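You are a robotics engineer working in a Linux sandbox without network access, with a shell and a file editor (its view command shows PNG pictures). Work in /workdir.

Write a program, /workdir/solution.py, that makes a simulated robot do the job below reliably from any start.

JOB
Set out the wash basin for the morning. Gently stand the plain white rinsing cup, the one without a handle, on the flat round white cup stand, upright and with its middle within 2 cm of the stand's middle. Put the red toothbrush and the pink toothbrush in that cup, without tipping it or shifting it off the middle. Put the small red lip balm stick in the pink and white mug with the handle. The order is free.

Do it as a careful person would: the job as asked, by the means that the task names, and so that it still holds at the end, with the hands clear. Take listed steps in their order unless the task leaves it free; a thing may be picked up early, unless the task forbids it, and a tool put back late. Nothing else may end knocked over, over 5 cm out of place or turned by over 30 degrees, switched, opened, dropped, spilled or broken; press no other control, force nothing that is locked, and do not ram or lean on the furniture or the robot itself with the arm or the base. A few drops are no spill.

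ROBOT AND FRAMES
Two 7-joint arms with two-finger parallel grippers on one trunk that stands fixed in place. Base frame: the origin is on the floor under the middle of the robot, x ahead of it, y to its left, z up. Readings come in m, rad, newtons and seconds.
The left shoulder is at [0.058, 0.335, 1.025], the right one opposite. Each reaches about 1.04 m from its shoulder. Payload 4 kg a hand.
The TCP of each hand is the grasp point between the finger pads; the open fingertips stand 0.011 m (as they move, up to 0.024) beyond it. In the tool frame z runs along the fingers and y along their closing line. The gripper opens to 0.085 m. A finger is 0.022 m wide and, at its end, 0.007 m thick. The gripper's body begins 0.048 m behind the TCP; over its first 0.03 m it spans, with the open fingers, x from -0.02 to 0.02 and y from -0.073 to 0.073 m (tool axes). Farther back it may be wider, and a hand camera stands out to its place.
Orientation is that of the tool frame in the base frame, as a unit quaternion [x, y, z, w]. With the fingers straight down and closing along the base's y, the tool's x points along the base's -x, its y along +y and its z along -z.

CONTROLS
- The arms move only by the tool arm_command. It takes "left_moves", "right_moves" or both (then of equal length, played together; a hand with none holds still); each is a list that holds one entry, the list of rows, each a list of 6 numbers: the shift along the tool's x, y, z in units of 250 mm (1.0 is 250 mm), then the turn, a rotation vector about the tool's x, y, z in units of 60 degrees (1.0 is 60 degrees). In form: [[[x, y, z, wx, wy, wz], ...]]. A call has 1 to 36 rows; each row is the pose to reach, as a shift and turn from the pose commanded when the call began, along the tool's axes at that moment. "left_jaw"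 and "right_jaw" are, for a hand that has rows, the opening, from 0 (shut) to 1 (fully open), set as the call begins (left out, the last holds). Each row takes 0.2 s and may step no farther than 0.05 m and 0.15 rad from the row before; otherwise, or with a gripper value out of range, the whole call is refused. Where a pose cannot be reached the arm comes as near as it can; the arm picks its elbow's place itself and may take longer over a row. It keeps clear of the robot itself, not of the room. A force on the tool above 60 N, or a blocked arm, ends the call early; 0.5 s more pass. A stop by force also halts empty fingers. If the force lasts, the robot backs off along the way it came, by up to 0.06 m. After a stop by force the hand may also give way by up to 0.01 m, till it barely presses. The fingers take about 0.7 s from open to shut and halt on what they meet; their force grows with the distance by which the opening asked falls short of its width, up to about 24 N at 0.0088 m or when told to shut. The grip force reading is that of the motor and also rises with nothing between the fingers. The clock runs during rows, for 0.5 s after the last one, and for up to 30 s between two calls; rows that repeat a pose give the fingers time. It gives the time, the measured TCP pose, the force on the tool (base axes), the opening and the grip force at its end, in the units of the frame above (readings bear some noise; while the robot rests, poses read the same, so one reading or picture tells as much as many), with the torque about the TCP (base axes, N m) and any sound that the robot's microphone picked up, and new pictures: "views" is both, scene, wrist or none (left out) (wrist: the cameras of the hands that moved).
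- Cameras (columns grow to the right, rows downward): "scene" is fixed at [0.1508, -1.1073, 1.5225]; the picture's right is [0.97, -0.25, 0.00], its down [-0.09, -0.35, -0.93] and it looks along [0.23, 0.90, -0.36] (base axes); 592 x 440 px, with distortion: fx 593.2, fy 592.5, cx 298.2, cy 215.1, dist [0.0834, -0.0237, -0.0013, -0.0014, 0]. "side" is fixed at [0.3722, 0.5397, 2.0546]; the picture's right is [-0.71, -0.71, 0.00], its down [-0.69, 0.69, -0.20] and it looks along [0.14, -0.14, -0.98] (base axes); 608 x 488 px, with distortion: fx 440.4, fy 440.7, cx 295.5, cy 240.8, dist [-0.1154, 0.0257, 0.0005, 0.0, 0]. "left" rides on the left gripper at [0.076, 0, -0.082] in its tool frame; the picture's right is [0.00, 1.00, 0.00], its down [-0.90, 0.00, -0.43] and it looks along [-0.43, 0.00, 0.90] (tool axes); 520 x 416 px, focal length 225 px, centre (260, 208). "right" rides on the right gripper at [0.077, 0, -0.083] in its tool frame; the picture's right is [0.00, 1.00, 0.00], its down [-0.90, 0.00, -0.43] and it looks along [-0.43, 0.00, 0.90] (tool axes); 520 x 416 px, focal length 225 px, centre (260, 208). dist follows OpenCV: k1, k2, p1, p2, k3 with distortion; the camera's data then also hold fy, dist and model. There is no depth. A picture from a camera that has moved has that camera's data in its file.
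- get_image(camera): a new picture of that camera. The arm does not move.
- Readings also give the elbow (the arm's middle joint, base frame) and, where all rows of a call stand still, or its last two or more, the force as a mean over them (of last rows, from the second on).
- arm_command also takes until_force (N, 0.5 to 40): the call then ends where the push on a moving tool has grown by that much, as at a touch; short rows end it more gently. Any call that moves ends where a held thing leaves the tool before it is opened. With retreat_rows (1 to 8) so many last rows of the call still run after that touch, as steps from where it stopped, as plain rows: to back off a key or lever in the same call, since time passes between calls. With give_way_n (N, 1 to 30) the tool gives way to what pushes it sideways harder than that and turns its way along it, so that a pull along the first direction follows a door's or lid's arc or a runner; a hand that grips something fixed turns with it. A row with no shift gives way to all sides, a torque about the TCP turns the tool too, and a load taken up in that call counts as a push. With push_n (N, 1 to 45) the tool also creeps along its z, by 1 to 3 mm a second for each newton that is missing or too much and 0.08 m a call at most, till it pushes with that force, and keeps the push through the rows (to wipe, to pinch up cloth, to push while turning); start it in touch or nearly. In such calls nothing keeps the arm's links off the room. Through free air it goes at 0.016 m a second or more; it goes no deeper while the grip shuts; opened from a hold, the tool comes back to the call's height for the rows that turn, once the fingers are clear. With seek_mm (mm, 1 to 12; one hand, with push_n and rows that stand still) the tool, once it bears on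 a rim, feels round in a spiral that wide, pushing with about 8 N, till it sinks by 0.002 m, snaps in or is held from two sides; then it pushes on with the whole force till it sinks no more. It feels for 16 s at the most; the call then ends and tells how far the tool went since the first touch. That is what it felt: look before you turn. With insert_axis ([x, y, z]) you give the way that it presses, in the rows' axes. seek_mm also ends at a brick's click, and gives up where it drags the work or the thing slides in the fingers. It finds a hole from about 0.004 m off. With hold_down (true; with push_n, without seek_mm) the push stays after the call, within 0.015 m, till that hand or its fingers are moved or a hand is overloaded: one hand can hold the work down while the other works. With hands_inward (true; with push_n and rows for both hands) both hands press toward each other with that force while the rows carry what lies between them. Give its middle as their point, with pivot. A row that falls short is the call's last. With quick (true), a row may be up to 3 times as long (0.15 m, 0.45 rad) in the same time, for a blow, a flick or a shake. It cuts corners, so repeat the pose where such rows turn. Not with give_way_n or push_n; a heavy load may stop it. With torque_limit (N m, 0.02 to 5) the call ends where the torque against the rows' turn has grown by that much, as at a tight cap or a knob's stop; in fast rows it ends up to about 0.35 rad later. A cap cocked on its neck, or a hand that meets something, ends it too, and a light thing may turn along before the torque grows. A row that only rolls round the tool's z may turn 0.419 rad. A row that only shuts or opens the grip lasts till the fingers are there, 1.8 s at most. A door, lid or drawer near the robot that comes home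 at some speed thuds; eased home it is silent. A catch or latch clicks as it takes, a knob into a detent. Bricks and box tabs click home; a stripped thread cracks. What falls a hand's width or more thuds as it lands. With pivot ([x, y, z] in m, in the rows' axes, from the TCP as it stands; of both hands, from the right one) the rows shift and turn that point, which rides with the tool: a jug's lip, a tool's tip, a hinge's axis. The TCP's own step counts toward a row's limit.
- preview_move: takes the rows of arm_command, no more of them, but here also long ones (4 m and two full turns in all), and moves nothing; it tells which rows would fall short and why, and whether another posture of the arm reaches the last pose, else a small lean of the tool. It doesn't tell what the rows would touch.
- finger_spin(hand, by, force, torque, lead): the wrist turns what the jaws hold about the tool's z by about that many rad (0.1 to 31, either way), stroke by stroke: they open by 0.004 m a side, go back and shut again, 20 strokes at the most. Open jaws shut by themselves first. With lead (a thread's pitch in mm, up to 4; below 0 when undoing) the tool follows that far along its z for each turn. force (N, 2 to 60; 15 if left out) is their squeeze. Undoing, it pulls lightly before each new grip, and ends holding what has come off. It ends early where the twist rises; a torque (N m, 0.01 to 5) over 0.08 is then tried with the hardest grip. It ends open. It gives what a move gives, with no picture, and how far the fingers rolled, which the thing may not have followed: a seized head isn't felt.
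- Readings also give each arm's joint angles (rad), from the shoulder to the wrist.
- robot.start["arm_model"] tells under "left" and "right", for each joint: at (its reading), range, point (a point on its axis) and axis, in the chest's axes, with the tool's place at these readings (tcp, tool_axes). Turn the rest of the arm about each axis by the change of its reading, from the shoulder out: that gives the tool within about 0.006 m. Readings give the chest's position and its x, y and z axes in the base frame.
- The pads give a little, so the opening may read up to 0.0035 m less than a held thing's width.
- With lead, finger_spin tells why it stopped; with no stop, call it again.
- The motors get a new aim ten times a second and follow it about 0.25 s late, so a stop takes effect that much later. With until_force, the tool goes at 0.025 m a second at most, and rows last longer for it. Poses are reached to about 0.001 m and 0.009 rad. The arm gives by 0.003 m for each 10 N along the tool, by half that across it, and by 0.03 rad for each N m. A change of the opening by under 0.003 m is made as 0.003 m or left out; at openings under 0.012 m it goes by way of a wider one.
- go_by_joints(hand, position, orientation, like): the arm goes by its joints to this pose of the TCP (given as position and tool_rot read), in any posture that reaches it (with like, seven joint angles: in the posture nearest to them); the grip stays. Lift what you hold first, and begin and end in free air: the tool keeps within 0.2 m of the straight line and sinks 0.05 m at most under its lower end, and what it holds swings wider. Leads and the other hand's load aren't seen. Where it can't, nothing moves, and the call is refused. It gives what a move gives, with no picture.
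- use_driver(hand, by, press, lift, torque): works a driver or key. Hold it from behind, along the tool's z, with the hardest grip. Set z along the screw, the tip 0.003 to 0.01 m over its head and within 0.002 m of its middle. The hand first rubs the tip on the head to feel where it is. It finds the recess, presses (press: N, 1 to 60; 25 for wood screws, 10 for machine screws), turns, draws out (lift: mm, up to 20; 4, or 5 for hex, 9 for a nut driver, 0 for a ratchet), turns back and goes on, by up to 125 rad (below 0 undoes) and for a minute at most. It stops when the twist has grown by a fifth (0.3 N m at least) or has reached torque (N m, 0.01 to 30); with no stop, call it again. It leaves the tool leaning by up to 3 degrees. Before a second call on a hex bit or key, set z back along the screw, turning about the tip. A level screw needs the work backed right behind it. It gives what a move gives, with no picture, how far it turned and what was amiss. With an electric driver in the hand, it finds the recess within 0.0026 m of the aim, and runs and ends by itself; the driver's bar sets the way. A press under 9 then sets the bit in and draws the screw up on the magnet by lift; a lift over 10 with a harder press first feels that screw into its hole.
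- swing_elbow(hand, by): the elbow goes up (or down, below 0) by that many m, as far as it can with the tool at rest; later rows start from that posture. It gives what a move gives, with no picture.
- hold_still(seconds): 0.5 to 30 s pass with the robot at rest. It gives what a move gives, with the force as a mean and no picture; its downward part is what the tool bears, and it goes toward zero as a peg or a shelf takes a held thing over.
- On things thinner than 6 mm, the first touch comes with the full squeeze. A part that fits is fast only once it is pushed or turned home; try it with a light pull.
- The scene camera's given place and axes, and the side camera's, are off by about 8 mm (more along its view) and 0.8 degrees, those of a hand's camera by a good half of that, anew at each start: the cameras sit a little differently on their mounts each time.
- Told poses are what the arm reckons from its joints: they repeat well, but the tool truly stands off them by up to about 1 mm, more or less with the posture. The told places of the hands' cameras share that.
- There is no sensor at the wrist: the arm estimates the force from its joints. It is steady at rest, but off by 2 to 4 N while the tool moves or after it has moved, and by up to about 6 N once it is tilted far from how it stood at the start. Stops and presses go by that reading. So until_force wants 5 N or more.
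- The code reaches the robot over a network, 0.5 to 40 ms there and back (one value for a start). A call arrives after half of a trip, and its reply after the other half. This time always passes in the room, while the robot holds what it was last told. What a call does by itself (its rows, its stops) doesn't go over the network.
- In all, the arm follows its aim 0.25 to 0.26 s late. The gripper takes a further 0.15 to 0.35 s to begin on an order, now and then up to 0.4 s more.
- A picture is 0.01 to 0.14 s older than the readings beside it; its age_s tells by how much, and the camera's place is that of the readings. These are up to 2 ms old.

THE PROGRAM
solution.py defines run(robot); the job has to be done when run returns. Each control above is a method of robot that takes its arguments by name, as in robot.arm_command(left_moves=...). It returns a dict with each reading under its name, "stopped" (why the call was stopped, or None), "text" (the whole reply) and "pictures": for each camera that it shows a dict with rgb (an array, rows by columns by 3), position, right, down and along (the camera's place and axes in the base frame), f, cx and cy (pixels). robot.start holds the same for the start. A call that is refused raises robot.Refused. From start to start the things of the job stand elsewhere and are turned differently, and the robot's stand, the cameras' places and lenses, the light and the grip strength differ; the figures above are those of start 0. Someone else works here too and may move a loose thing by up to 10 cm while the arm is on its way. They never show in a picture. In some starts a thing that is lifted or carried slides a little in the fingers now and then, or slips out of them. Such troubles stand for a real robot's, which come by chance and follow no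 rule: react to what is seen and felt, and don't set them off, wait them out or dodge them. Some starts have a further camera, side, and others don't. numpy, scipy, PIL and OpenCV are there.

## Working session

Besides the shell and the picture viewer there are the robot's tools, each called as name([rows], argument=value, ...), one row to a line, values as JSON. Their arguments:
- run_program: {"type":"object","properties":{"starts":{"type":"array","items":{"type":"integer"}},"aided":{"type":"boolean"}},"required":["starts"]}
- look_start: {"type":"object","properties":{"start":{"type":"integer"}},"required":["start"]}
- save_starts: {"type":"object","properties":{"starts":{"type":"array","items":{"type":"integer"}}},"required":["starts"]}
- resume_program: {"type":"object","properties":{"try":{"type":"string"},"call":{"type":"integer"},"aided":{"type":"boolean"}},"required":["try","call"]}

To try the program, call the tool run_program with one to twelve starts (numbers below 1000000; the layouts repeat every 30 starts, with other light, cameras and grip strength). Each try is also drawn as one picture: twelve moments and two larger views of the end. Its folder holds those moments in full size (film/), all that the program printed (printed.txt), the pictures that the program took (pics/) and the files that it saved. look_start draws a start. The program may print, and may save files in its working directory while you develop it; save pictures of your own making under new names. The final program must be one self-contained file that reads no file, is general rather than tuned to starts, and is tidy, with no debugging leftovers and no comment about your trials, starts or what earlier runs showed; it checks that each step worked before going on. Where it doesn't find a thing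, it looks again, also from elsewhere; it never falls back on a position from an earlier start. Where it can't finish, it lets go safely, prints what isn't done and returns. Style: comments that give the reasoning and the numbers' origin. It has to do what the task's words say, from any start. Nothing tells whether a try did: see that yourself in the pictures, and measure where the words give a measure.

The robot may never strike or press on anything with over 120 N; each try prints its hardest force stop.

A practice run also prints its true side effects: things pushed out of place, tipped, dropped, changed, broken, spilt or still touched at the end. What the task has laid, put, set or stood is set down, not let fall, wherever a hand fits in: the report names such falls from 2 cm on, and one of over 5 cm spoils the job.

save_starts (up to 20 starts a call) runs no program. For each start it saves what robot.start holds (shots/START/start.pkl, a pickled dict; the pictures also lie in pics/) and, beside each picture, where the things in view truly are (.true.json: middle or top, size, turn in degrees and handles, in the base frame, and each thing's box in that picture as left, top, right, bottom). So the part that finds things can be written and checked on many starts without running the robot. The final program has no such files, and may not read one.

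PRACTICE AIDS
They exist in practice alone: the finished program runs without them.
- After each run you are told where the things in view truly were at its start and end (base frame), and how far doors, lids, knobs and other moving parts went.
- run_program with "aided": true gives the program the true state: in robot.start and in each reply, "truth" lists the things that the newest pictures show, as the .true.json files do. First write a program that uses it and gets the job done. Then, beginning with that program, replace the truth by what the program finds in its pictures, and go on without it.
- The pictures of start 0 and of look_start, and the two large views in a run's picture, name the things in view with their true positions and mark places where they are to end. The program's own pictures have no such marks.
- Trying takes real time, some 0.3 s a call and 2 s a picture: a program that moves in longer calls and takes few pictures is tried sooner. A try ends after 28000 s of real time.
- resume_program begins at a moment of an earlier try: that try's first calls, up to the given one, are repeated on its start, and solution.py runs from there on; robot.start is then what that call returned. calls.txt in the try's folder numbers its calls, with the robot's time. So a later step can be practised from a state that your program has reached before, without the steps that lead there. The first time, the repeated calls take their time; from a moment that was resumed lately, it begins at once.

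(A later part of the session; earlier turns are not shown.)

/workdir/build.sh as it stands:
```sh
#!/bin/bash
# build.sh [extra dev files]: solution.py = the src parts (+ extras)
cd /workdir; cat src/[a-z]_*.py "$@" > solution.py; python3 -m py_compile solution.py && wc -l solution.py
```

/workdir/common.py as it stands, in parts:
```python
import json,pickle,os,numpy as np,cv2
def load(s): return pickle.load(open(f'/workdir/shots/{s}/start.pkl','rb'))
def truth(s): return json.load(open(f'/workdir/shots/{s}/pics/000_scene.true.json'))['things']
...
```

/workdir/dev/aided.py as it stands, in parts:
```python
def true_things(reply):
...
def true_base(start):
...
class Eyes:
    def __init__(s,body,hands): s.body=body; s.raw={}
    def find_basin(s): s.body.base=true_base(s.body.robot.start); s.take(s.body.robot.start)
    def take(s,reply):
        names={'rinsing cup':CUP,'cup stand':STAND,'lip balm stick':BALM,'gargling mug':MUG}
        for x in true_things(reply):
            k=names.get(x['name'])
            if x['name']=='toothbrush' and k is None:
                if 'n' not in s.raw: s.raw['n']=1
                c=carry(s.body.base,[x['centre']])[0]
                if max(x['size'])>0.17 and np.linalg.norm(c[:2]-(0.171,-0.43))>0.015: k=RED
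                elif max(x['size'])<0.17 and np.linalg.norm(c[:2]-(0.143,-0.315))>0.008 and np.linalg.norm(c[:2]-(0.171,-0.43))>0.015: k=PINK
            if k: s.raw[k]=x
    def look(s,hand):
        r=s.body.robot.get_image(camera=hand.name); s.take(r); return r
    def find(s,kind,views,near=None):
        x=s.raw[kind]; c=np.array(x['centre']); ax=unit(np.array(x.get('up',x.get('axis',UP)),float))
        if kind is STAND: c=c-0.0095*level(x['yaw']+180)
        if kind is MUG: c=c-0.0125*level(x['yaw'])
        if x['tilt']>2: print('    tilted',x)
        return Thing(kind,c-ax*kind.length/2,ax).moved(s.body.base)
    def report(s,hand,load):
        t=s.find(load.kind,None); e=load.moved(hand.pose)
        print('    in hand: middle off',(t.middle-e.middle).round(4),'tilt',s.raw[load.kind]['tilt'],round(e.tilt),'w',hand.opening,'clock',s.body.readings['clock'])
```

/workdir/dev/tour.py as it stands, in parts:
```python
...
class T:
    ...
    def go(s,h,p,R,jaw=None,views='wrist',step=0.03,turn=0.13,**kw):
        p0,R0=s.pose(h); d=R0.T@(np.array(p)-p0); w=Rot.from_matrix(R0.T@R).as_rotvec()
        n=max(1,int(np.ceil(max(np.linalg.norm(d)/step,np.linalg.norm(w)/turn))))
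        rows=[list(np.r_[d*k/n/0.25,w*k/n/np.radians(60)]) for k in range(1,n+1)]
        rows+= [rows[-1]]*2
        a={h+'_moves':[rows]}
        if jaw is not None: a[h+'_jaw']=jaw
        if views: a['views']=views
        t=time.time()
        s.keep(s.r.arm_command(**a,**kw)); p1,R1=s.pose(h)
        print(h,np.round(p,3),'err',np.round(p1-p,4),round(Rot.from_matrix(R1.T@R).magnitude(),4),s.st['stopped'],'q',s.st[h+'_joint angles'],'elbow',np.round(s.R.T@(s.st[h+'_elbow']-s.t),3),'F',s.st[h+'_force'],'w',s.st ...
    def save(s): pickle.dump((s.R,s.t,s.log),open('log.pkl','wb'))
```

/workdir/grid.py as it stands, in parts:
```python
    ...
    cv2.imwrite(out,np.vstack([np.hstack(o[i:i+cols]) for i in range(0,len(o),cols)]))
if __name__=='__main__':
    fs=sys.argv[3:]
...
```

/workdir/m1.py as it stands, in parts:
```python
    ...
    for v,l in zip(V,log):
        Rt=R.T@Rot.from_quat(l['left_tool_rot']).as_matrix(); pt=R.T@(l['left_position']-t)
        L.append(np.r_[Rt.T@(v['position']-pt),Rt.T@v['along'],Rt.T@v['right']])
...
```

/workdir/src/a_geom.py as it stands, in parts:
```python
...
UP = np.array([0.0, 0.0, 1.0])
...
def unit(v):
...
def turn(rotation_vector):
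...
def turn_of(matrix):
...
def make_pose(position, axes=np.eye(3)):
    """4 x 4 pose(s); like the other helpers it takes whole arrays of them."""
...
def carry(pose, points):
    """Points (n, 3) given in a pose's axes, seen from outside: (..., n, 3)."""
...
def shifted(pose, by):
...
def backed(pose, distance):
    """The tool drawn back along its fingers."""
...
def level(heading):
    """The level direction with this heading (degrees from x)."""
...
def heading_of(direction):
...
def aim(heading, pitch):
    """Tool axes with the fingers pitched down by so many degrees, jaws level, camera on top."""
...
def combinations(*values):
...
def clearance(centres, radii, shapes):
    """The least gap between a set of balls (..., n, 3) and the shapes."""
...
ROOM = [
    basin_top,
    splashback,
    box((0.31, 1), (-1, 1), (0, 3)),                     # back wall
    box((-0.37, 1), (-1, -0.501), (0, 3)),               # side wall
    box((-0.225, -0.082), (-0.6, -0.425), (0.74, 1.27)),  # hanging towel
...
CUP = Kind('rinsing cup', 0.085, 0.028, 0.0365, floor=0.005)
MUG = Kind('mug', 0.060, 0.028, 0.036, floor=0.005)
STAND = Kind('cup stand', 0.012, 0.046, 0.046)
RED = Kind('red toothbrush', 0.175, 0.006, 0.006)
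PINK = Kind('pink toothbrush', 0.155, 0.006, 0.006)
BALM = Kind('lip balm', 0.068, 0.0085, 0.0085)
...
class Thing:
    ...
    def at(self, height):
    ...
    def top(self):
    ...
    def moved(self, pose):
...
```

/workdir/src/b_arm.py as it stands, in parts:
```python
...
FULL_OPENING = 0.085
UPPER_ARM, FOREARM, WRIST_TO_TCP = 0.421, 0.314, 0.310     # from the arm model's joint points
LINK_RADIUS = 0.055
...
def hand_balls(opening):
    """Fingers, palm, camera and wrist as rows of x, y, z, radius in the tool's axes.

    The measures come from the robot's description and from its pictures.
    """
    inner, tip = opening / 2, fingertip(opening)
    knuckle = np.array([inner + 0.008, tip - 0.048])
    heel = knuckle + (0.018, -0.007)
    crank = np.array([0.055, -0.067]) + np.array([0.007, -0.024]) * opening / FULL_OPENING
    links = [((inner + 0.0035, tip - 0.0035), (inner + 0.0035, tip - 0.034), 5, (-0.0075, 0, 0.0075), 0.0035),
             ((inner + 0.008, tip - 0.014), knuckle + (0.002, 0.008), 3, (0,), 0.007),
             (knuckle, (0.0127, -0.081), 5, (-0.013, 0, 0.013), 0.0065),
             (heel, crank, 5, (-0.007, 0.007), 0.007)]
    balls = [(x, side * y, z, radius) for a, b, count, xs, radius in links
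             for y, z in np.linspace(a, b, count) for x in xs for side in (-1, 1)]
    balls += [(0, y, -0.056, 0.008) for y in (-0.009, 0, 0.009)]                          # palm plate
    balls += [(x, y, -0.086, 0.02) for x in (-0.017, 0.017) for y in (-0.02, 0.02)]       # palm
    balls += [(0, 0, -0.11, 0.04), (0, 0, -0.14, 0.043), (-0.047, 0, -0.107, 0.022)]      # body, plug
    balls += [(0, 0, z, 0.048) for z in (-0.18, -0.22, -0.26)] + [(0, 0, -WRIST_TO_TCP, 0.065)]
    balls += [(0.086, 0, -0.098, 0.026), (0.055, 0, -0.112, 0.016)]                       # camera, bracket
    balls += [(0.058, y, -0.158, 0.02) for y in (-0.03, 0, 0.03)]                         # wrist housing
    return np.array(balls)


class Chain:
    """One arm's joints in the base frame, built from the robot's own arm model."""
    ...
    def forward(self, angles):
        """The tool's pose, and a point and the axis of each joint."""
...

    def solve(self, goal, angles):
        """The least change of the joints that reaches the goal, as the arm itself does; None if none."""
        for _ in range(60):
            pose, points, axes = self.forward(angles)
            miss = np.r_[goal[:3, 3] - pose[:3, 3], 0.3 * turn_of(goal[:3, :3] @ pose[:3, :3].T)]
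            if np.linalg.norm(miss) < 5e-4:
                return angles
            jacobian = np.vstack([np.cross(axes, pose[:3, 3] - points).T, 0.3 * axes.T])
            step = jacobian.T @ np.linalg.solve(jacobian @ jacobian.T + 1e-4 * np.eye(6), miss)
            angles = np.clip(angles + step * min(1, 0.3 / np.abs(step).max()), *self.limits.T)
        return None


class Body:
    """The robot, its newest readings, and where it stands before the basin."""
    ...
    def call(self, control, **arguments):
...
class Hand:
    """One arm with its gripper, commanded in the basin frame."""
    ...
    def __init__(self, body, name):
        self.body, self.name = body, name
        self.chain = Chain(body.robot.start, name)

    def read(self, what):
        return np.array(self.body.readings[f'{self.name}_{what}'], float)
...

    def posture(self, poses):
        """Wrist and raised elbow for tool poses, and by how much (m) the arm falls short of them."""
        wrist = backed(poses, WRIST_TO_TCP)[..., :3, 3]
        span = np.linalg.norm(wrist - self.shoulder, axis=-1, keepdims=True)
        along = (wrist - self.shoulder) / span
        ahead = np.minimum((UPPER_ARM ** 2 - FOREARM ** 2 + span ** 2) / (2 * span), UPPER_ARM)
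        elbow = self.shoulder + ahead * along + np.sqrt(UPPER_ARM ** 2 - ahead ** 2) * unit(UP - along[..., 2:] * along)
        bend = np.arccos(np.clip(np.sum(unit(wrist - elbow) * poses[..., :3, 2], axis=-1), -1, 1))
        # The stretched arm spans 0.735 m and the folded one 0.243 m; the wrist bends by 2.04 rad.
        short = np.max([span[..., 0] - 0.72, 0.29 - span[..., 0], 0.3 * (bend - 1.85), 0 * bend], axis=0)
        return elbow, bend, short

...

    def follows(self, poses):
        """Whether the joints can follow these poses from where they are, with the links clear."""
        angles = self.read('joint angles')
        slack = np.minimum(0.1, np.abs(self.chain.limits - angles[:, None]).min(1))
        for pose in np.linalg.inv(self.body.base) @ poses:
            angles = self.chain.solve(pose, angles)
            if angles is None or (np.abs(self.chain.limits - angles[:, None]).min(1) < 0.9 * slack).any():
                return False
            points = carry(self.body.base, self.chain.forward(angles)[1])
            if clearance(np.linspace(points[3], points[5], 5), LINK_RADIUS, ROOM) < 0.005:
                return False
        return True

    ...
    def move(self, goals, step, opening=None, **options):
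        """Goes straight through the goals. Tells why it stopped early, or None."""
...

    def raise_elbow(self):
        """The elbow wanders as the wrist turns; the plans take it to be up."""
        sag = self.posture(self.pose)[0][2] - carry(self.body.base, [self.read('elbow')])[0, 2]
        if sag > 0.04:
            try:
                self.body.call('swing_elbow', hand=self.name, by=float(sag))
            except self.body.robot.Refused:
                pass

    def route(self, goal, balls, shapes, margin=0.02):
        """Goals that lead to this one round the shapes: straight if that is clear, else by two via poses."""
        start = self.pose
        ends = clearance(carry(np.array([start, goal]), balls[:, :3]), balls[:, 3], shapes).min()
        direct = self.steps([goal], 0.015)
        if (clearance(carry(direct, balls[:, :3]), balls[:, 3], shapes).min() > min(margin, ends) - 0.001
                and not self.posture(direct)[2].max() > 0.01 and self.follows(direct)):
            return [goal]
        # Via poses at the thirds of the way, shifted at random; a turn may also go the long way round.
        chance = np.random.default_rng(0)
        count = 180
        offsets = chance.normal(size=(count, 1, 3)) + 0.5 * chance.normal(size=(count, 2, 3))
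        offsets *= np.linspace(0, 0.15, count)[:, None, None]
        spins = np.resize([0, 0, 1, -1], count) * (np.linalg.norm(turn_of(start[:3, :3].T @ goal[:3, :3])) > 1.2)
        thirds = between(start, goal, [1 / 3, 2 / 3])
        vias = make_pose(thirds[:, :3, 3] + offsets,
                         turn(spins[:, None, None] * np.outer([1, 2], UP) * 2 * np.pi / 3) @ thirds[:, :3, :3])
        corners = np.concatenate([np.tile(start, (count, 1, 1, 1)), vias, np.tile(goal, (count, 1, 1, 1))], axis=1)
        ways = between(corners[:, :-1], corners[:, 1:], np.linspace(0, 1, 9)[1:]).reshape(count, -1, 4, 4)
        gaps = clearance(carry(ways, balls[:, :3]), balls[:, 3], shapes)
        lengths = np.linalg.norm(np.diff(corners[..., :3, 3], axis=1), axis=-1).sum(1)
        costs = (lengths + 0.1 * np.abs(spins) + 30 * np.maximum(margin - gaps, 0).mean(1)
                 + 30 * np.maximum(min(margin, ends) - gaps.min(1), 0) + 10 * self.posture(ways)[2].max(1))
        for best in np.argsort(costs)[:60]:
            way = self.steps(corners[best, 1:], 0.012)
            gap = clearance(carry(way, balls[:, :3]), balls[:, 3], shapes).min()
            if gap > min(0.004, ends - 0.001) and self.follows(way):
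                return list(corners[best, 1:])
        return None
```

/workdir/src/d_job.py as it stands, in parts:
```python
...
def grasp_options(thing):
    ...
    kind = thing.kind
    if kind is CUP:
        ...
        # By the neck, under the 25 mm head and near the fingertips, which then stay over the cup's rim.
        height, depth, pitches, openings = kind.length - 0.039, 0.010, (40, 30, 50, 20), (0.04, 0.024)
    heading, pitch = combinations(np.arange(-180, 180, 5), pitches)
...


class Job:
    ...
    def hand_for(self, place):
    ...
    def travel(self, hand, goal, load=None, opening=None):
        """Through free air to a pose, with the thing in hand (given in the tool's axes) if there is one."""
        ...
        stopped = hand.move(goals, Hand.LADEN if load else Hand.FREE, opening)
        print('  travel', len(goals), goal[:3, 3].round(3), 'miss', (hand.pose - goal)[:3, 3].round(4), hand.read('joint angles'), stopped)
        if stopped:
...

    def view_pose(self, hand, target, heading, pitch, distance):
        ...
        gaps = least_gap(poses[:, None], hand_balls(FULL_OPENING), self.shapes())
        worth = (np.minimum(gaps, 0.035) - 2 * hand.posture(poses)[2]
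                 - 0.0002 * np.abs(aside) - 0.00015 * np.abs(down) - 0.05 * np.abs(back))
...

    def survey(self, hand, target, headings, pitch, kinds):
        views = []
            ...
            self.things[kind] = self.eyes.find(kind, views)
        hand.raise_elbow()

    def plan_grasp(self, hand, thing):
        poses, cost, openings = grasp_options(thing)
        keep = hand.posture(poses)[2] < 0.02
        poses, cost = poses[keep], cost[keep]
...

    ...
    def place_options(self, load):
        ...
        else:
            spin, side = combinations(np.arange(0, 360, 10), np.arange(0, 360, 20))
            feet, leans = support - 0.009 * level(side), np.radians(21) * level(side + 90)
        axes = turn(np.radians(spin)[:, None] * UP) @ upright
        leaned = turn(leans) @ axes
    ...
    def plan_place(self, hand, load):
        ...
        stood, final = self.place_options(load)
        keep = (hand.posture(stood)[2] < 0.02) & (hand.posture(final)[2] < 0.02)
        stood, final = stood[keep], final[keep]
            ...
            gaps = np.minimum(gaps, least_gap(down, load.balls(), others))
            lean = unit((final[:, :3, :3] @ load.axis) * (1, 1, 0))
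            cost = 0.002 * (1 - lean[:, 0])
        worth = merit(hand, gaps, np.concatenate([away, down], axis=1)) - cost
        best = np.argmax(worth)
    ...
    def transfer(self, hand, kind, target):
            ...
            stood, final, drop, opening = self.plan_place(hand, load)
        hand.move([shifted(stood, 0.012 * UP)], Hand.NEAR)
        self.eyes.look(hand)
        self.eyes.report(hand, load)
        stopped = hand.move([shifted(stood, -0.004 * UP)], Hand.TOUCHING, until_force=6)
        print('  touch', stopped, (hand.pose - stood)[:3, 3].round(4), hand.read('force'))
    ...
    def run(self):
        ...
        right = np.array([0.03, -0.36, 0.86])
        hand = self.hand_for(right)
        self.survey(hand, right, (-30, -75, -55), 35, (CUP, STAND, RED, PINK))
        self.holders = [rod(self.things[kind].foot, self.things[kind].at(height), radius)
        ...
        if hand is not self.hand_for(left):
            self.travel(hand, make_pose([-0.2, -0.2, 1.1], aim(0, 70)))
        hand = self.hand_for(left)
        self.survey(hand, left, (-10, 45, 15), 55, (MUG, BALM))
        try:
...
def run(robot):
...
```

```bash
cd /workdir && python3 - <<'E'
import re
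s=open('src/b_arm.py').read()
old=s[s.index("    def posture(self, poses):"):s.index("    def follows(self, poses):")]
new='''    def elbow_circle(self, wrist):
        """The elbow can swing round the line from shoulder to wrist: centre, upward and leftward radius."""
        span = np.linalg.norm(wrist - self.shoulder, axis=-1, keepdims=True)
        along = (wrist - self.shoulder) / span
        ahead = np.minimum((UPPER_ARM ** 2 - FOREARM ** 2 + span ** 2) / (2 * span), UPPER_ARM - 1e-4)
        upward = np.sqrt(UPPER_ARM ** 2 - ahead ** 2) * unit(UP - along[..., 2:] * along)
        return self.shoulder + ahead * along, upward, np.cross(upward, along)

    def swivel_at(self, angles):
        """How far (rad) the elbow is swung to the left from its highest place."""
        points = carry(self.body.base, self.chain.forward(angles)[1])
        centre, upward, leftward = self.elbow_circle(points[5])
        return np.arctan2((points[3] - centre) @ leftward, (points[3] - centre) @ upward)

    def strain(self, poses):
        """A cost, in metres, for tool poses that the arm reaches badly or not at all."""
        wrist = backed(poses, WRIST_TO_TCP)[..., :3, 3]
        centre, upward, leftward = self.elbow_circle(wrist)
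        elbow = centre + np.cos(self.swivel) * upward + np.sin(self.swivel) * leftward
        span = np.linalg.norm(wrist - self.shoulder, axis=-1)
        bend = np.arccos(np.clip(np.sum(unit(wrist - elbow) * poses[..., :3, 2], axis=-1), -1, 1))
        # The stretched arm spans 0.735 m and the folded one 0.243 m; the wrist bends by 2.04 rad.
        short = np.max([span - 0.72, 0.29 - span, 0.3 * (bend - 1.85), 0 * bend], axis=0)
        crowding = np.maximum(0.03 - clearance(elbow[..., None, :], LINK_RADIUS, ROOM), 0)
        return 2 * short + crowding + 0.01 * np.maximum(1 - bend / 0.4, 0)

'''
s=s.replace(old,new)
old=s[s.index("    def raise_elbow(self):"):s.index("    def route(self")]
new='''    def settle_elbow(self):
        """Swings the elbow to its chosen side, in steps so small that the tool stays put."""
        tool = np.linalg.inv(self.body.base) @ self.pose
        for _ in range(10):
            like = start = self.read('joint angles')
            if abs(self.swivel - self.swivel_at(start)) < 0.25:
                return
            while np.abs(like - start).max() < 0.45 and abs(self.swivel - self.swivel_at(like)) > 0.08:
                slack = 0.06 * np.linalg.svd(self.chain.jacobian(*self.chain.forward(like)))[2][-1]
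                nearer = min(like + slack, like - slack, key=lambda angles: abs(self.swivel - self.swivel_at(angles)))
                nearer = self.chain.solve(tool, nearer)
                if nearer is None or self.chain.room(nearer) < min(0.2, self.chain.room(like)):
                    break
                if abs(self.swivel - self.swivel_at(nearer)) > abs(self.swivel - self.swivel_at(like)) - 0.002:
                    break
                like = nearer
            if np.abs(like - start).max() < 0.1:
                return
            try:
                self.body.call('go_by_joints', hand=self.name, position=tool[:3, 3].tolist(), like=like.tolist(),
                               orientation=Rotation.from_matrix(tool[:3, :3]).as_quat().tolist())
            except self.body.robot.Refused:
                return

'''
s=s.replace(old,new)
s=s.replace('''    def solve(self, goal, angles):''','''    @staticmethod
    def jacobian(pose, points, axes):
        """The tool's shift and turn per joint; a radian counts as 0.3 m, the length of the hand."""
        return np.vstack([np.cross(axes, pose[:3, 3] - points).T, 0.3 * axes.T])

    def room(self, angles):
        """How far the nearest joint is from its stop."""
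        return np.abs(self.limits - angles[:, None]).min()

    def solve(self, goal, angles):''')
s=s.replace("jacobian = np.vstack([np.cross(axes, pose[:3, 3] - points).T, 0.3 * axes.T])","jacobian = self.jacobian(pose, points, axes)")
s=s.replace('''        slack = np.minimum(0.1, np.abs(self.chain.limits - angles[:, None]).min(1))
''','''        least = min(0.05, 0.9 * self.chain.room(angles))
''').replace("if angles is None or (np.abs(self.chain.limits - angles[:, None]).min(1) < 0.9 * slack).any():","if angles is None or self.chain.room(angles) < least:")
s=s.replace('''        self.chain = Chain(body.robot.start, name)
''','''        self.chain = Chain(body.robot.start, name)
        self.swivel = 0.0       # where the plans take the elbow to be
''')
s=s.replace("and not self.posture(direct)[2].max() > 0.01 and self.follows(direct)","and self.follows(direct)")
s=s.replace("10 * self.posture(ways)[2].max(1)","5 * self.strain(ways).max(1)")
open('src/b_arm.py','w').write(s)

s=open('src/d_job.py').read()
s=s.replace("2 * hand.posture(poses)[2]","hand.strain(poses)")
s=s.replace("hand.posture(poses)[2] < 0.02","hand.strain(poses) < 0.04")
s=s.replace("(hand.posture(stood)[2] < 0.02) & (hand.posture(final)[2] < 0.02)","(hand.strain(stood) < 0.04) & (hand.strain(final) < 0.04)")
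s=s.replace("        hand.raise_elbow()\n","        hand.settle_elbow()\n")
s=s.replace('''    def survey(self''','''    def turn_to(self, place):
        """Readies the nearer hand over the bowl for work at this place.

        With the elbow up, the forearm slopes much as the fingers must, and the wrist goes through
        its straight pose, where it flips. So the elbow is swung out, to the side of the bowl.
        """
        hand = self.hand_for(place)
        ahead = place - hand.shoulder
        swivel = np.radians(65) * np.sign(np.cross(ahead, -hand.shoulder)[2])
        if swivel != hand.swivel:
            ready = np.array([-0.1, 0.35 * place[1], 0.98])
            self.travel(hand, make_pose(ready, aim(heading_of(ready - hand.shoulder), 80)), opening=FULL_OPENING)
            hand.swivel = swivel
            hand.settle_elbow()
        return hand

    def survey(self''')
s=s.replace("hand = self.hand_for(right)\n","hand = self.turn_to(right)\n").replace("hand = self.hand_for(left)\n","hand = self.turn_to(left)\n")
s=s.replace("self.travel(hand, make_pose([-0.2, -0.2, 1.1], aim(0, 70)))","self.travel(hand, make_pose([-0.3, -0.25, 1.05], aim(0, 60)))")
s=s.replace("0.010, (40, 30, 50, 20)","0.010, (28, 20, 38, 48)")
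open('src/d_job.py','w').write(s)
E
cat > dev/fake.py <<'E'
"""kinematic stand-in for the robot"""
import sys,pickle,json,io,contextlib,time,numpy as np
sys.path.insert(0,'/workdir')
import common
def load_src(extra=()):
    import glob,types
    m=types.ModuleType('sol'); sys.modules['sol']=m
    src=''.join(open(f).read() for f in sorted(glob.glob('/workdir/src/[a-z]_*.py'))+list(extra))
    open('/tmp/sol_dev.py','w').write(src)
    exec(compile(src,'/tmp/sol_dev.py','exec'),m.__dict__); return m
S=load_src(['/workdir/dev/aided.py'])
class Refused(Exception): pass
class Fake:
    Refused=Refused
    def __init__(s,n):
        s.start=common.load(n); s.start['truth']=common.truth(n)
        s.base=S.true_base(s.start); s.ch={h:S.Chain(s.start,h) for h in('left','right')}
        s.q={h:np.array(s.start[h+'_joint angles']) for h in s.ch}; s.w={h:0.085 for h in s.ch}; s.held={}; s.clock=0
        b=S.Body(s); b.base=s.base; e=S.Eyes(b,None); e.take(s.start)
        s.things={k:e.find(k,None) for k in (S.CUP,S.STAND,S.RED,S.PINK,S.BALM,S.MUG)}
        s.minbend=9; s.minroom=9; s.sw=[]; s.mingap=9
    def pose(s,h): return s.ch[h].forward(s.q[h])[0]
    def read(s,stopped=None):
        r={'stopped':stopped,'clock':round(s.clock,1),'pictures':{}}
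        for h in s.ch:
            p,pts,_=s.ch[h].forward(s.q[h])
            r.update({h+'_position':p[:3,3],h+'_tool_rot':S.Rotation.from_matrix(p[:3,:3]).as_quat(),h+'_grip_width':s.w[h],h+'_joint angles':s.q[h].round(3),h+'_elbow':pts[3],h+'_force':[0,0,0],h+'_gripper_force':20*(h in s.held)})
        return r
    def arm_command(s,until_force=None,**a):
        for h in s.ch:
            if h+'_moves' not in a: continue
            rows=np.array(a[h+'_moves'][0]); assert len(rows)<=36
            p0=s.pose(h)
            if h+'_jaw' in a:
                w=a[h+'_jaw']*0.085
                if h in s.held:
                    if w>s.w[h]: s.held.pop(h); s.w[h]=w
                else:
                    s.w[h]=w; P=s.base@p0
                    for k,t in s.things.items():
                        pts=t.at(np.linspace(0,k.length,40)); d=np.linalg.norm(pts-(P[:3,3]+0.006*P[:3,2]),axis=1).min()
                        if d<0.012 and w<2*k.top_radius-0.003: s.held[h]=t.moved(np.linalg.inv(P)); s.w[h]=2*k.top_radius-0.002
            prev=np.eye(4)
            for i,row in enumerate(rows):
                d=S.make_pose(row[:3]*0.25,S.turn(row[3:]*np.radians(60))); st=np.linalg.inv(prev)@d; prev=d
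                assert np.linalg.norm(st[:3,3])<=0.05 and np.linalg.norm(S.turn_of(st[:3,:3]))<=0.15
                q=s.ch[h].solve(p0@d,s.q[h]); s.clock+=0.2
                if q is None: return s.read('falls short')
                s.q[h]=q; s.minbend=min(s.minbend,q[5]); s.minroom=min(s.minroom,s.ch[h].room(q))
                P=s.base@s.pose(h); hb=S.hand_balls(s.w[h])
                s.mingap=min(s.mingap,S.clearance(S.carry(P,hb[:,:3]),hb[:,3],S.ROOM))
                if h in s.held:
                    t=s.things[s.held[h].kind]=s.held[h].moved(P)
                    floor=s.things[S.STAND].top[2] if t.kind is S.CUP else s.things[S.MUG if t.kind is S.BALM else S.CUP].foot[2]+0.005
                    if until_force and t.foot[2]<floor+0.0005: return s.read('the force on the tool changed by as much as was asked')
        s.clock+=0.5
        return s.read()
    def go_by_joints(s,hand,position,orientation,like):
        q=s.ch[hand].solve(S.make_pose(position,S.Rotation.from_quat(orientation).as_matrix()),np.array(like))
        s.clock+=0.6+3*np.abs(q-s.q[hand]).max(); s.q[hand]=q; s.minbend=min(s.minbend,q[5]); return s.read()
class FakeEyes:
    def __init__(s,body,hands): s.body=body; s.r=body.robot
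    def find_basin(s): s.body.base=s.r.base
    def look(s,hand): return None
    def find(s,kind,views,near=None): return s.r.things[kind]
    def report(s,*a): pass
if __name__=='__main__':
    for n in map(int,sys.argv[2:]):
        f=Fake(n); E=S.Eyes; S.Eyes=FakeEyes; out=io.StringIO(); t=time.time()
        try:
            with contextlib.redirect_stdout(out): S.run(f)
        except S.Setback as e: out.write('SETBACK top %s\n'%e)
        S.Eyes=E
        L=out.getvalue().splitlines()
        print(n,'clock %.0f bend %.2f room %.2f gap %.3f cpu %.0f'%(f.clock,f.minbend,f.minroom,f.mingap,time.time()-t),[l for l in L if 'SETBACK' in l])
        for l in L:
            if sys.argv[1]=='2' or sys.argv[1]=='1' and ('grasp' in l or 'place' in l): print(l)
E
python3 dev/fake.py 2 1 11
```

```text
1 clock 156 bend -0.13 room 0.23 gap 0.005 cpu 10 []
  travel 3 [-0.1   -0.126  0.98 ] miss [-0.0002 -0.0004  0.0001] [ 0.374  0.528  0.423  1.416 -0.258  1.073  0.211] None
  travel 1 [-0.14  -0.262  0.998] miss [-0.0001  0.     -0.    ] [ 0.006  0.778 -0.98   1.728  1.784  1.234 -1.98 ] None
  travel 1 [-0.021 -0.17   0.998] miss [-0.  0. -0.] [-0.761  0.674 -0.859  1.815  2.128 -0.125 -1.418] None
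  travel 1 [-0.083 -0.199  0.998] miss [-0.0001 -0.      0.0001] [-0.622  0.773 -1.235  1.996  2.092  0.721 -1.708] None
  grasp rinsing cup: worth 0.0072 gap 0.0072 heading -60 pitch 45 opening 0.085
  travel 1 [-0.007 -0.38   0.917] miss [-0.  0. -0.] [-0.262  1.24  -1.29   1.175  1.704  0.836 -0.822] None
  gripped 0.071 20.0 [0. 0. 0.] None
  lift None 0.071
  place rinsing cup: worth 0.0140 gap 0.0243 heading -65 lean -42
  travel 3 [-0.097 -0.368  0.879] miss [0.     0.0001 0.0001] [-0.261  1.228 -1.251  1.448  1.886  0.812 -1.097] None
  touch the force on the tool changed by as much as was asked [-0.     -0.      0.0004] [0. 0. 0.]
  now Thing(kind=Kind(name='rinsing cup', length=0.085, foot_radius=0.028, top_radius=0.0365, floor=0.005), foot=array([-0.09698589, -0.36853506,  0.8033648 ]), axis=array([-4.79000846e-06,  9.76002272e-06,  1.00000000e+00]))
  travel 1 [-0.131 -0.247  0.998] miss [-0.  0. -0.] [-0.191  0.901 -1.265  1.819  1.939  1.347 -1.895] None
  travel 1 [-0.068 -0.19   0.998] miss [-0.0001 -0.      0.0001] [-0.762  0.931 -1.417  1.981  2.061  0.746 -1.444] None
  grasp red toothbrush: worth 0.0140 gap 0.0186 heading -50 pitch 28 opening 0.04
  travel 1 [ 0.024 -0.288  0.98 ] miss [-0.  0.  0.] [-0.502  1.122 -1.28   1.653  2.303  0.873 -1.557] None
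  gripped 0.01 20.0 [0. 0. 0.] None
  lift None 0.01
  place red toothbrush: worth 0.0140 gap 0.0305 heading -60 lean 0
  travel 3 [-0.11  -0.361  1.044] miss [0.     0.0002 0.    ] [-0.309  1.    -1.327  1.623  2.123  0.883 -1.471] None
  touch the force on the tool changed by as much as was asked [-0.      0.      0.0004] [0. 0. 0.]
  now Thing(kind=Kind(name='red toothbrush', length=0.175, foot_radius=0.006, top_radius=0.006, floor=0.0), foot=array([-0.10599273, -0.36853635,  0.80973713]), axis=array([3.58356454e-01, 3.48544282e-05, 9.33584838e-01]))
  travel 1 [-0.131 -0.247  0.998] miss [-0.  0. -0.] [-0.17   0.849 -1.192  1.82   1.908  1.28  -1.919] None
  travel 1 [-0.068 -0.19   0.998] miss [-0.     -0.      0.0001] [-0.747  0.857 -1.332  1.982  2.076  0.657 -1.514] None
  grasp pink toothbrush: worth 0.0059 gap 0.0061 heading -55 pitch 28 opening 0.04
  travel 1 [ 0.091 -0.213  0.96 ] miss [-0.  0.  0.] [-0.751  1.129 -1.23   1.68   2.35   0.56  -1.462] None
  gripped 0.01 20.0 [0. 0. 0.] None
  lift None 0.01
  place pink toothbrush: worth -0.0113 gap -0.0109 heading -60 lean 40
  travel 3 [-0.108 -0.367  1.024] miss [-0.0003  0.0002 -0.0001] [-0.274  0.976 -1.213  1.625  2.159  0.815 -1.567] None
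  touch the force on the tool changed by as much as was asked [-0.      0.      0.0004] [0. 0. 0.]
  now Thing(kind=Kind(name='pink toothbrush', length=0.155, foot_radius=0.006, top_radius=0.006, floor=0.0), foot=array([-0.10388062, -0.37431978,  0.80973984]), axis=array([0.27452503, 0.23035538, 0.93358042]))
  travel 1 [-0.131 -0.247  0.998] miss [ 0.  0. -0.] [-0.189  0.897 -1.26   1.819  1.937  1.343 -1.896] None
  travel 1 [-0.068 -0.19   0.998] miss [-0.0001 -0.      0.0001] [-0.761  0.927 -1.412  1.981  2.061  0.741 -1.448] None
  travel 1 [-0.1   0.13  0.98] miss [-0.  0.  0.] [-1.302  0.725 -1.652  1.914  0.878  1.256 -0.888] None
  travel 1 [-0.066  0.394  1.017] miss [-0. -0.  0.] [ 0.509  0.263  2.118  2.252 -0.985  0.907  1.567] None
  travel 1 [-0.027  0.273  1.017] miss [-0.  0.  0.] [ 0.61   1.176  2.149  2.001 -0.967  1.263  0.038] None
  travel 1 [-0.063  0.334  1.017] miss [-0.  0. -0.] [ 0.682  0.733  2.221  2.3   -1.074  0.971  0.963] None
  grasp lip balm: worth 0.0135 gap 0.0177 heading 5 pitch 45 opening 0.05
  travel 1 [0.174 0.347 0.915] miss [-0.  0.  0.] [-0.029  0.936  1.341  2.001 -1.922  0.85   1.472] None
  gripped 0.015000000000000001 20.0 [0. 0. 0.] None
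  lift None 0.015000000000000001
  place lip balm: worth 0.0026 gap 0.0026 heading 10 lean 10
  travel 3 [0.134 0.418 0.927] miss [-0.     -0.0002 -0.0002] [-0.12   0.888  1.396  2.091 -1.909  0.905  1.559] None
  touch the force on the tool changed by as much as was asked [-0.      0.      0.0004] [0. 0. 0.]
  now Thing(kind=Kind(name='lip balm', length=0.068, foot_radius=0.0085, top_radius=0.0085, floor=0.0), foot=array([0.14003011, 0.41867864, 0.79637202]), axis=array([-1.32780314e-05, -3.32273023e-06,  1.00000000e+00]))
  travel 1 [-0.05   0.37   1.028] miss [-0. -0.  0.] [ 0.467  0.51   2.081  2.162 -0.978  1.052  1.24 ] None
  travel 1 [-0.034  0.31   1.028] miss [-0.  0.  0.] [ 0.548  0.957  2.151  2.067 -0.994  1.221  0.478] None
11 clock 153 bend -0.59 room 0.11 gap 0.006 cpu 12 []
  travel 3 [-0.1   -0.126  0.98 ] miss [-0.      0.0005 -0.001 ] [-0.354  0.498 -0.645  1.549  0.367  1.034 -0.293] None
  travel 1 [-0.14  -0.262  0.998] miss [-0.  0.  0.] [ 1.158  0.935  1.856  2.4   -1.901  0.715  1.292] None
  travel 1 [-0.021 -0.17   0.998] miss [-0.      0.      0.0001] [ 0.977  1.444  1.908  1.306 -0.774  1.323 -0.906] None
  travel 1 [-0.083 -0.199  0.998] miss [-0.      0.      0.0001] [ 1.225  1.293  1.837  1.901 -0.964  0.789 -0.308] None
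  grasp rinsing cup: worth 0.0068 gap 0.0074 heading -60 pitch 45 opening 0.085
  travel 1 [-0.007 -0.38   0.917] miss [-0.  0. -0.] [ 0.579  0.971  1.177  1.669 -0.624  0.439 -0.452] None
  gripped 0.071 20.0 [0. 0. 0.] None
  lift None 0.071
  place rinsing cup: worth 0.0135 gap 0.0139 heading -45 lean 139
  travel 3 [-0.098 -0.368  0.879] miss [-0.  0.  0.] [ 0.309  0.63   0.641  2.143 -0.503 -0.204 -0.148] None
  touch the force on the tool changed by as much as was asked [-0.      0.      0.0004] [0. 0. 0.]
  now Thing(kind=Kind(name='rinsing cup', length=0.085, foot_radius=0.028, top_radius=0.0365, floor=0.005), foot=array([-0.0975012 , -0.36799996,  0.80336478]), axis=array([-1.74281276e-05, -1.10341027e-05,  1.00000000e+00]))
  travel 1 [-0.131 -0.247  0.998] miss [-0. -0. -0.] [ 1.196  0.487  1.338  2.327 -0.654 -0.144 -0.019] None
  travel 1 [-0.068 -0.19   0.998] miss [-0.      0.      0.0001] [ 1.196  1.271  1.765  1.769 -0.765  0.835 -0.582] None
  grasp red toothbrush: worth 0.0137 gap 0.0151 heading -30 pitch 28 opening 0.04
  travel 1 [ 0.004 -0.311  0.98 ] miss [-0.0002 -0.0001 -0.0001] [ 0.552  0.641  0.851  2.075 -0.128 -0.381 -0.446] None
  gripped 0.01 20.0 [0. 0. 0.] None
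  lift None 0.01
  place red toothbrush: worth 0.0137 gap 0.0305 heading -40 lean 0
  travel 3 [-0.113 -0.362  1.044] miss [ 0. -0. -0.] [ 0.892  0.445  1.314  2.273 -0.172 -0.26  -0.352] None
  touch the force on the tool changed by as much as was asked [-0.      0.      0.0003] [0. 0. 0.]
  now Thing(kind=Kind(name='red toothbrush', length=0.175, foot_radius=0.006, top_radius=0.006, floor=0.0), foot=array([-0.10650232, -0.36799924,  0.80970077]), axis=array([3.58366175e-01, 1.40156455e-06, 9.33581108e-01]))
  travel 1 [-0.131 -0.247  0.998] miss [-0.  0. -0.] [ 1.224  0.542  1.414  2.327 -0.108 -0.111 -0.575] None
  travel 1 [-0.068 -0.19   0.998] miss [-0. -0.  0.] [ 1.202  1.056  1.516  1.769 -0.345  0.674 -0.932] None
  grasp pink toothbrush: worth 0.0078 gap 0.0112 heading -75 pitch 20 opening 0.024
  travel 1 [ 0.116 -0.195  0.948] miss [-0.0002 -0.0001  0.0001] [ 0.67   1.507  1.57   0.687 -0.333  1.326 -1.426] None
  gripped 0.01 20.0 [0. 0. 0.] None
  lift None 0.01
  place pink toothbrush: worth -0.0121 gap -0.0109 heading -80 lean -40
  travel 3 [-0.106 -0.353  1.023] miss [-0.0003  0.0003 -0.0002] [ 0.963  1.284  1.628  1.792 -0.299  0.646 -1.083] None
  touch the force on the tool changed by as much as was asked [-0.     -0.      0.0004] [0. 0. 0.]
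  now Thing(kind=Kind(name='pink toothbrush', length=0.155, foot_radius=0.006, top_radius=0.006, floor=0.0), foot=array([-0.10439736, -0.36221532,  0.8097287 ]), axis=array([ 0.27452441, -0.23035363,  0.93358104]))
  travel 1 [-0.131 -0.247  0.998] miss [-0. -0.  0.] [ 1.223  0.539  1.41   2.327 -0.149 -0.112 -0.533] None
  travel 1 [-0.068 -0.19   0.998] miss [-0. -0.  0.] [ 1.203  1.072  1.536  1.769 -0.382  0.682 -0.901] None
  travel 3 [-0.3  -0.25  1.05] miss [ 0. -0.  0.] [ 2.189  0.303  2.94   2.218 -0.534  0.89   1.02 ] None
  travel 1 [-0.1   0.13  0.98] miss [0.     0.0001 0.0001] [ 0.875  0.721  0.53   1.097 -0.388  1.235  0.245] None
  travel 1 [-0.066  0.394  1.017] miss [-0. -0.  0.] [ 1.17   0.697  1.594  1.88  -1.241  0.963  1.014] None
  travel 1 [-0.027  0.273  1.017] miss [-0.      0.      0.0001] [ 1.185  1.22   1.826  1.138 -0.94   1.471 -0.688] None
  travel 1 [-0.063  0.334  1.017] miss [-0.  0.  0.] [ 1.348  0.983  1.754  1.712 -1.081  1.043  0.209] None
  grasp lip balm: worth 0.0140 gap 0.0408 heading -10 pitch 55 opening 0.05
  travel 1 [-0.054  0.388  0.926] miss [-0.  0. -0.] [ 1.05   0.796  1.366  1.986 -1.514  0.828  1.235] None
  gripped 0.015000000000000001 20.0 [0. 0. 0.] None
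  lift None 0.015000000000000001
  place lip balm: worth 0.0026 gap 0.0026 heading -10 lean 4
  travel 3 [0.094 0.406 0.927] miss [-0.0002 -0.0001 -0.0003] [ 0.727  0.991  1.256  1.474 -1.453  0.959  0.968] None
  touch the force on the tool changed by as much as was asked [-0.      0.      0.0004] [0. 0. 0.]
  now Thing(kind=Kind(name='lip balm', length=0.068, foot_radius=0.0085, top_radius=0.0085, floor=0.0), foot=array([0.09877399, 0.40524787, 0.79636478]), axis=array([-9.06987461e-06,  1.42955898e-06,  1.00000000e+00]))
  travel 1 [-0.05   0.37   1.028] miss [-0. -0. -0.] [ 1.176  0.792  1.61   1.68  -1.069  1.07   0.577] None
  travel 1 [-0.034  0.31   1.028] miss [-0.  0.  0.] [ 1.201  1.067  1.744  1.353 -0.964  1.319 -0.266] None
```

```bash
cd /workdir && python3 - <<'E'
s=open('src/d_job.py').read()
old=s[s.index("            spin, side = combinations(np.arange(0, 360, 10), np.arange(0, 360, 20))"):s.index("        axes = turn(np.radians(spin)")]
new='''            spin, side = combinations(np.arange(0, 360, 10), np.arange(0, 360, 20))
            feet, leans = support + 0.011 * level(side), np.radians(10) * level(side + 90)
'''
s=s.replace(old,new)
s=s.replace('''            lean = unit((final[:, :3, :3] @ load.axis) * (1, 1, 0))
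            cost = 0.002 * (1 - lean[:, 0])
''','''            lean = unit((final[:, :3, :3] @ load.axis) * (1, 1, 0))
            cost = 0.002 * (1 - np.sum(lean * unit((stood[:, :3, 3] - hand.shoulder) * (1, 1, 0)), axis=-1))
''')
s=s.replace("        hand.move([shifted(stood, 0.012 * UP)], Hand.NEAR)\n        self.eyes.look(hand)\n        self.eyes.report(hand, load)\n","        print('  down', hand.move([shifted(stood, 0.012 * UP)], Hand.NEAR))\n        self.eyes.look(hand)\n        self.eyes.report(hand, load)\n")
s=s.replace('''        print('  travel', len(goals), goal[:3, 3].round(3), 'miss', (hand.pose - goal)[:3, 3].round(4), hand.read('joint angles'), stopped)''','''        print('  travel', len(goals), goal[:3, 3].round(3), 'miss', (hand.pose - goal)[:3, 3].round(4), hand.read('joint angles'), stopped or '', 'swivel %.0f' % np.degrees(hand.swivel_at(hand.read('joint angles'))))''')
open('src/d_job.py','w').write(s)
s=open('dev/aided.py').read()
old=s[s.index("    def take(s,reply):"):s.index("    def look(")]
new='''    def take(s,reply):
        names={'rinsing cup':CUP,'cup stand':STAND,'lip balm stick':BALM,'gargling mug':MUG}
        for x in true_things(reply):
            k=names.get(x['name'])
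            if x['name']=='toothbrush':
                c=carry(s.body.base,[x['centre']])[0]
                if max(x['size'])>0.17 and np.linalg.norm(c[:2]-(0.171,-0.43))>0.006: k=RED
                elif max(x['size'])<0.17 and np.linalg.norm(c[:2]-(0.143,-0.315))>0.006 and np.linalg.norm(c[:2]-(0.171,-0.43))>0.006: k=PINK
            if k:
                if k in s.raw and np.linalg.norm(np.subtract(x['centre'],s.raw[k]['centre']))>0.004 and k is not s.busy: print('  ** MOVED',k.name,s.raw[k]['centre'],'->',x,'clock',s.body.readings['clock'])
                s.raw[k]=x
'''
s=s.replace(old,new).replace("s.raw={}","s.raw={}; s.busy=None")
s=s.replace("        if x['tilt']>2: print('    tilted',x)\n","""        if x['tilt']>2:
            print('    tilted',x)
            if kind in (RED,PINK):
                d=unit((c-s.raw[CUP]['centre'])*(1,1,0)); a=np.radians(x['tilt']); ax=d*np.sin(a)+UP*np.cos(a)
""")
s=s.replace("        t=s.find(load.kind,None)","        s.busy=load.kind; t=s.find(load.kind,None)")
open('dev/aided.py','w').write(s)
E
python3 dev/fake.py 1 1 11; ./build.sh dev/aided.py dev/rec.py
```

```text
1 clock 158 bend -0.13 room 0.23 gap 0.005 cpu 11 []
  grasp rinsing cup: worth 0.0072 gap 0.0072 heading -60 pitch 45 opening 0.085
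  place rinsing cup: worth 0.0140 gap 0.0243 heading -65 lean -42
  grasp red toothbrush: worth 0.0140 gap 0.0186 heading -50 pitch 28 opening 0.04
  place red toothbrush: worth 0.0135 gap 0.0155 heading -80 lean -40
  grasp pink toothbrush: worth 0.0059 gap 0.0061 heading -55 pitch 28 opening 0.04
  place pink toothbrush: worth 0.0067 gap 0.0102 heading -70 lean 160
  grasp lip balm: worth 0.0135 gap 0.0177 heading 5 pitch 45 opening 0.05
  place lip balm: worth 0.0026 gap 0.0026 heading 10 lean 8
11 clock 151 bend -0.75 room 0.12 gap 0.006 cpu 11 []
  grasp rinsing cup: worth 0.0068 gap 0.0074 heading -60 pitch 45 opening 0.085
  place rinsing cup: worth 0.0135 gap 0.0139 heading -45 lean 139
  grasp red toothbrush: worth 0.0137 gap 0.0151 heading -30 pitch 28 opening 0.04
  place red toothbrush: worth 0.0139 gap 0.0201 heading -30 lean -20
  grasp pink toothbrush: worth 0.0078 gap 0.0112 heading -75 pitch 20 opening 0.024
  place pink toothbrush: worth 0.0057 gap 0.0106 heading -80 lean 160
  grasp lip balm: worth 0.0140 gap 0.0408 heading -10 pitch 55 opening 0.05
  place lip balm: worth 0.0026 gap 0.0026 heading -10 lean 4
816 solution.py
```

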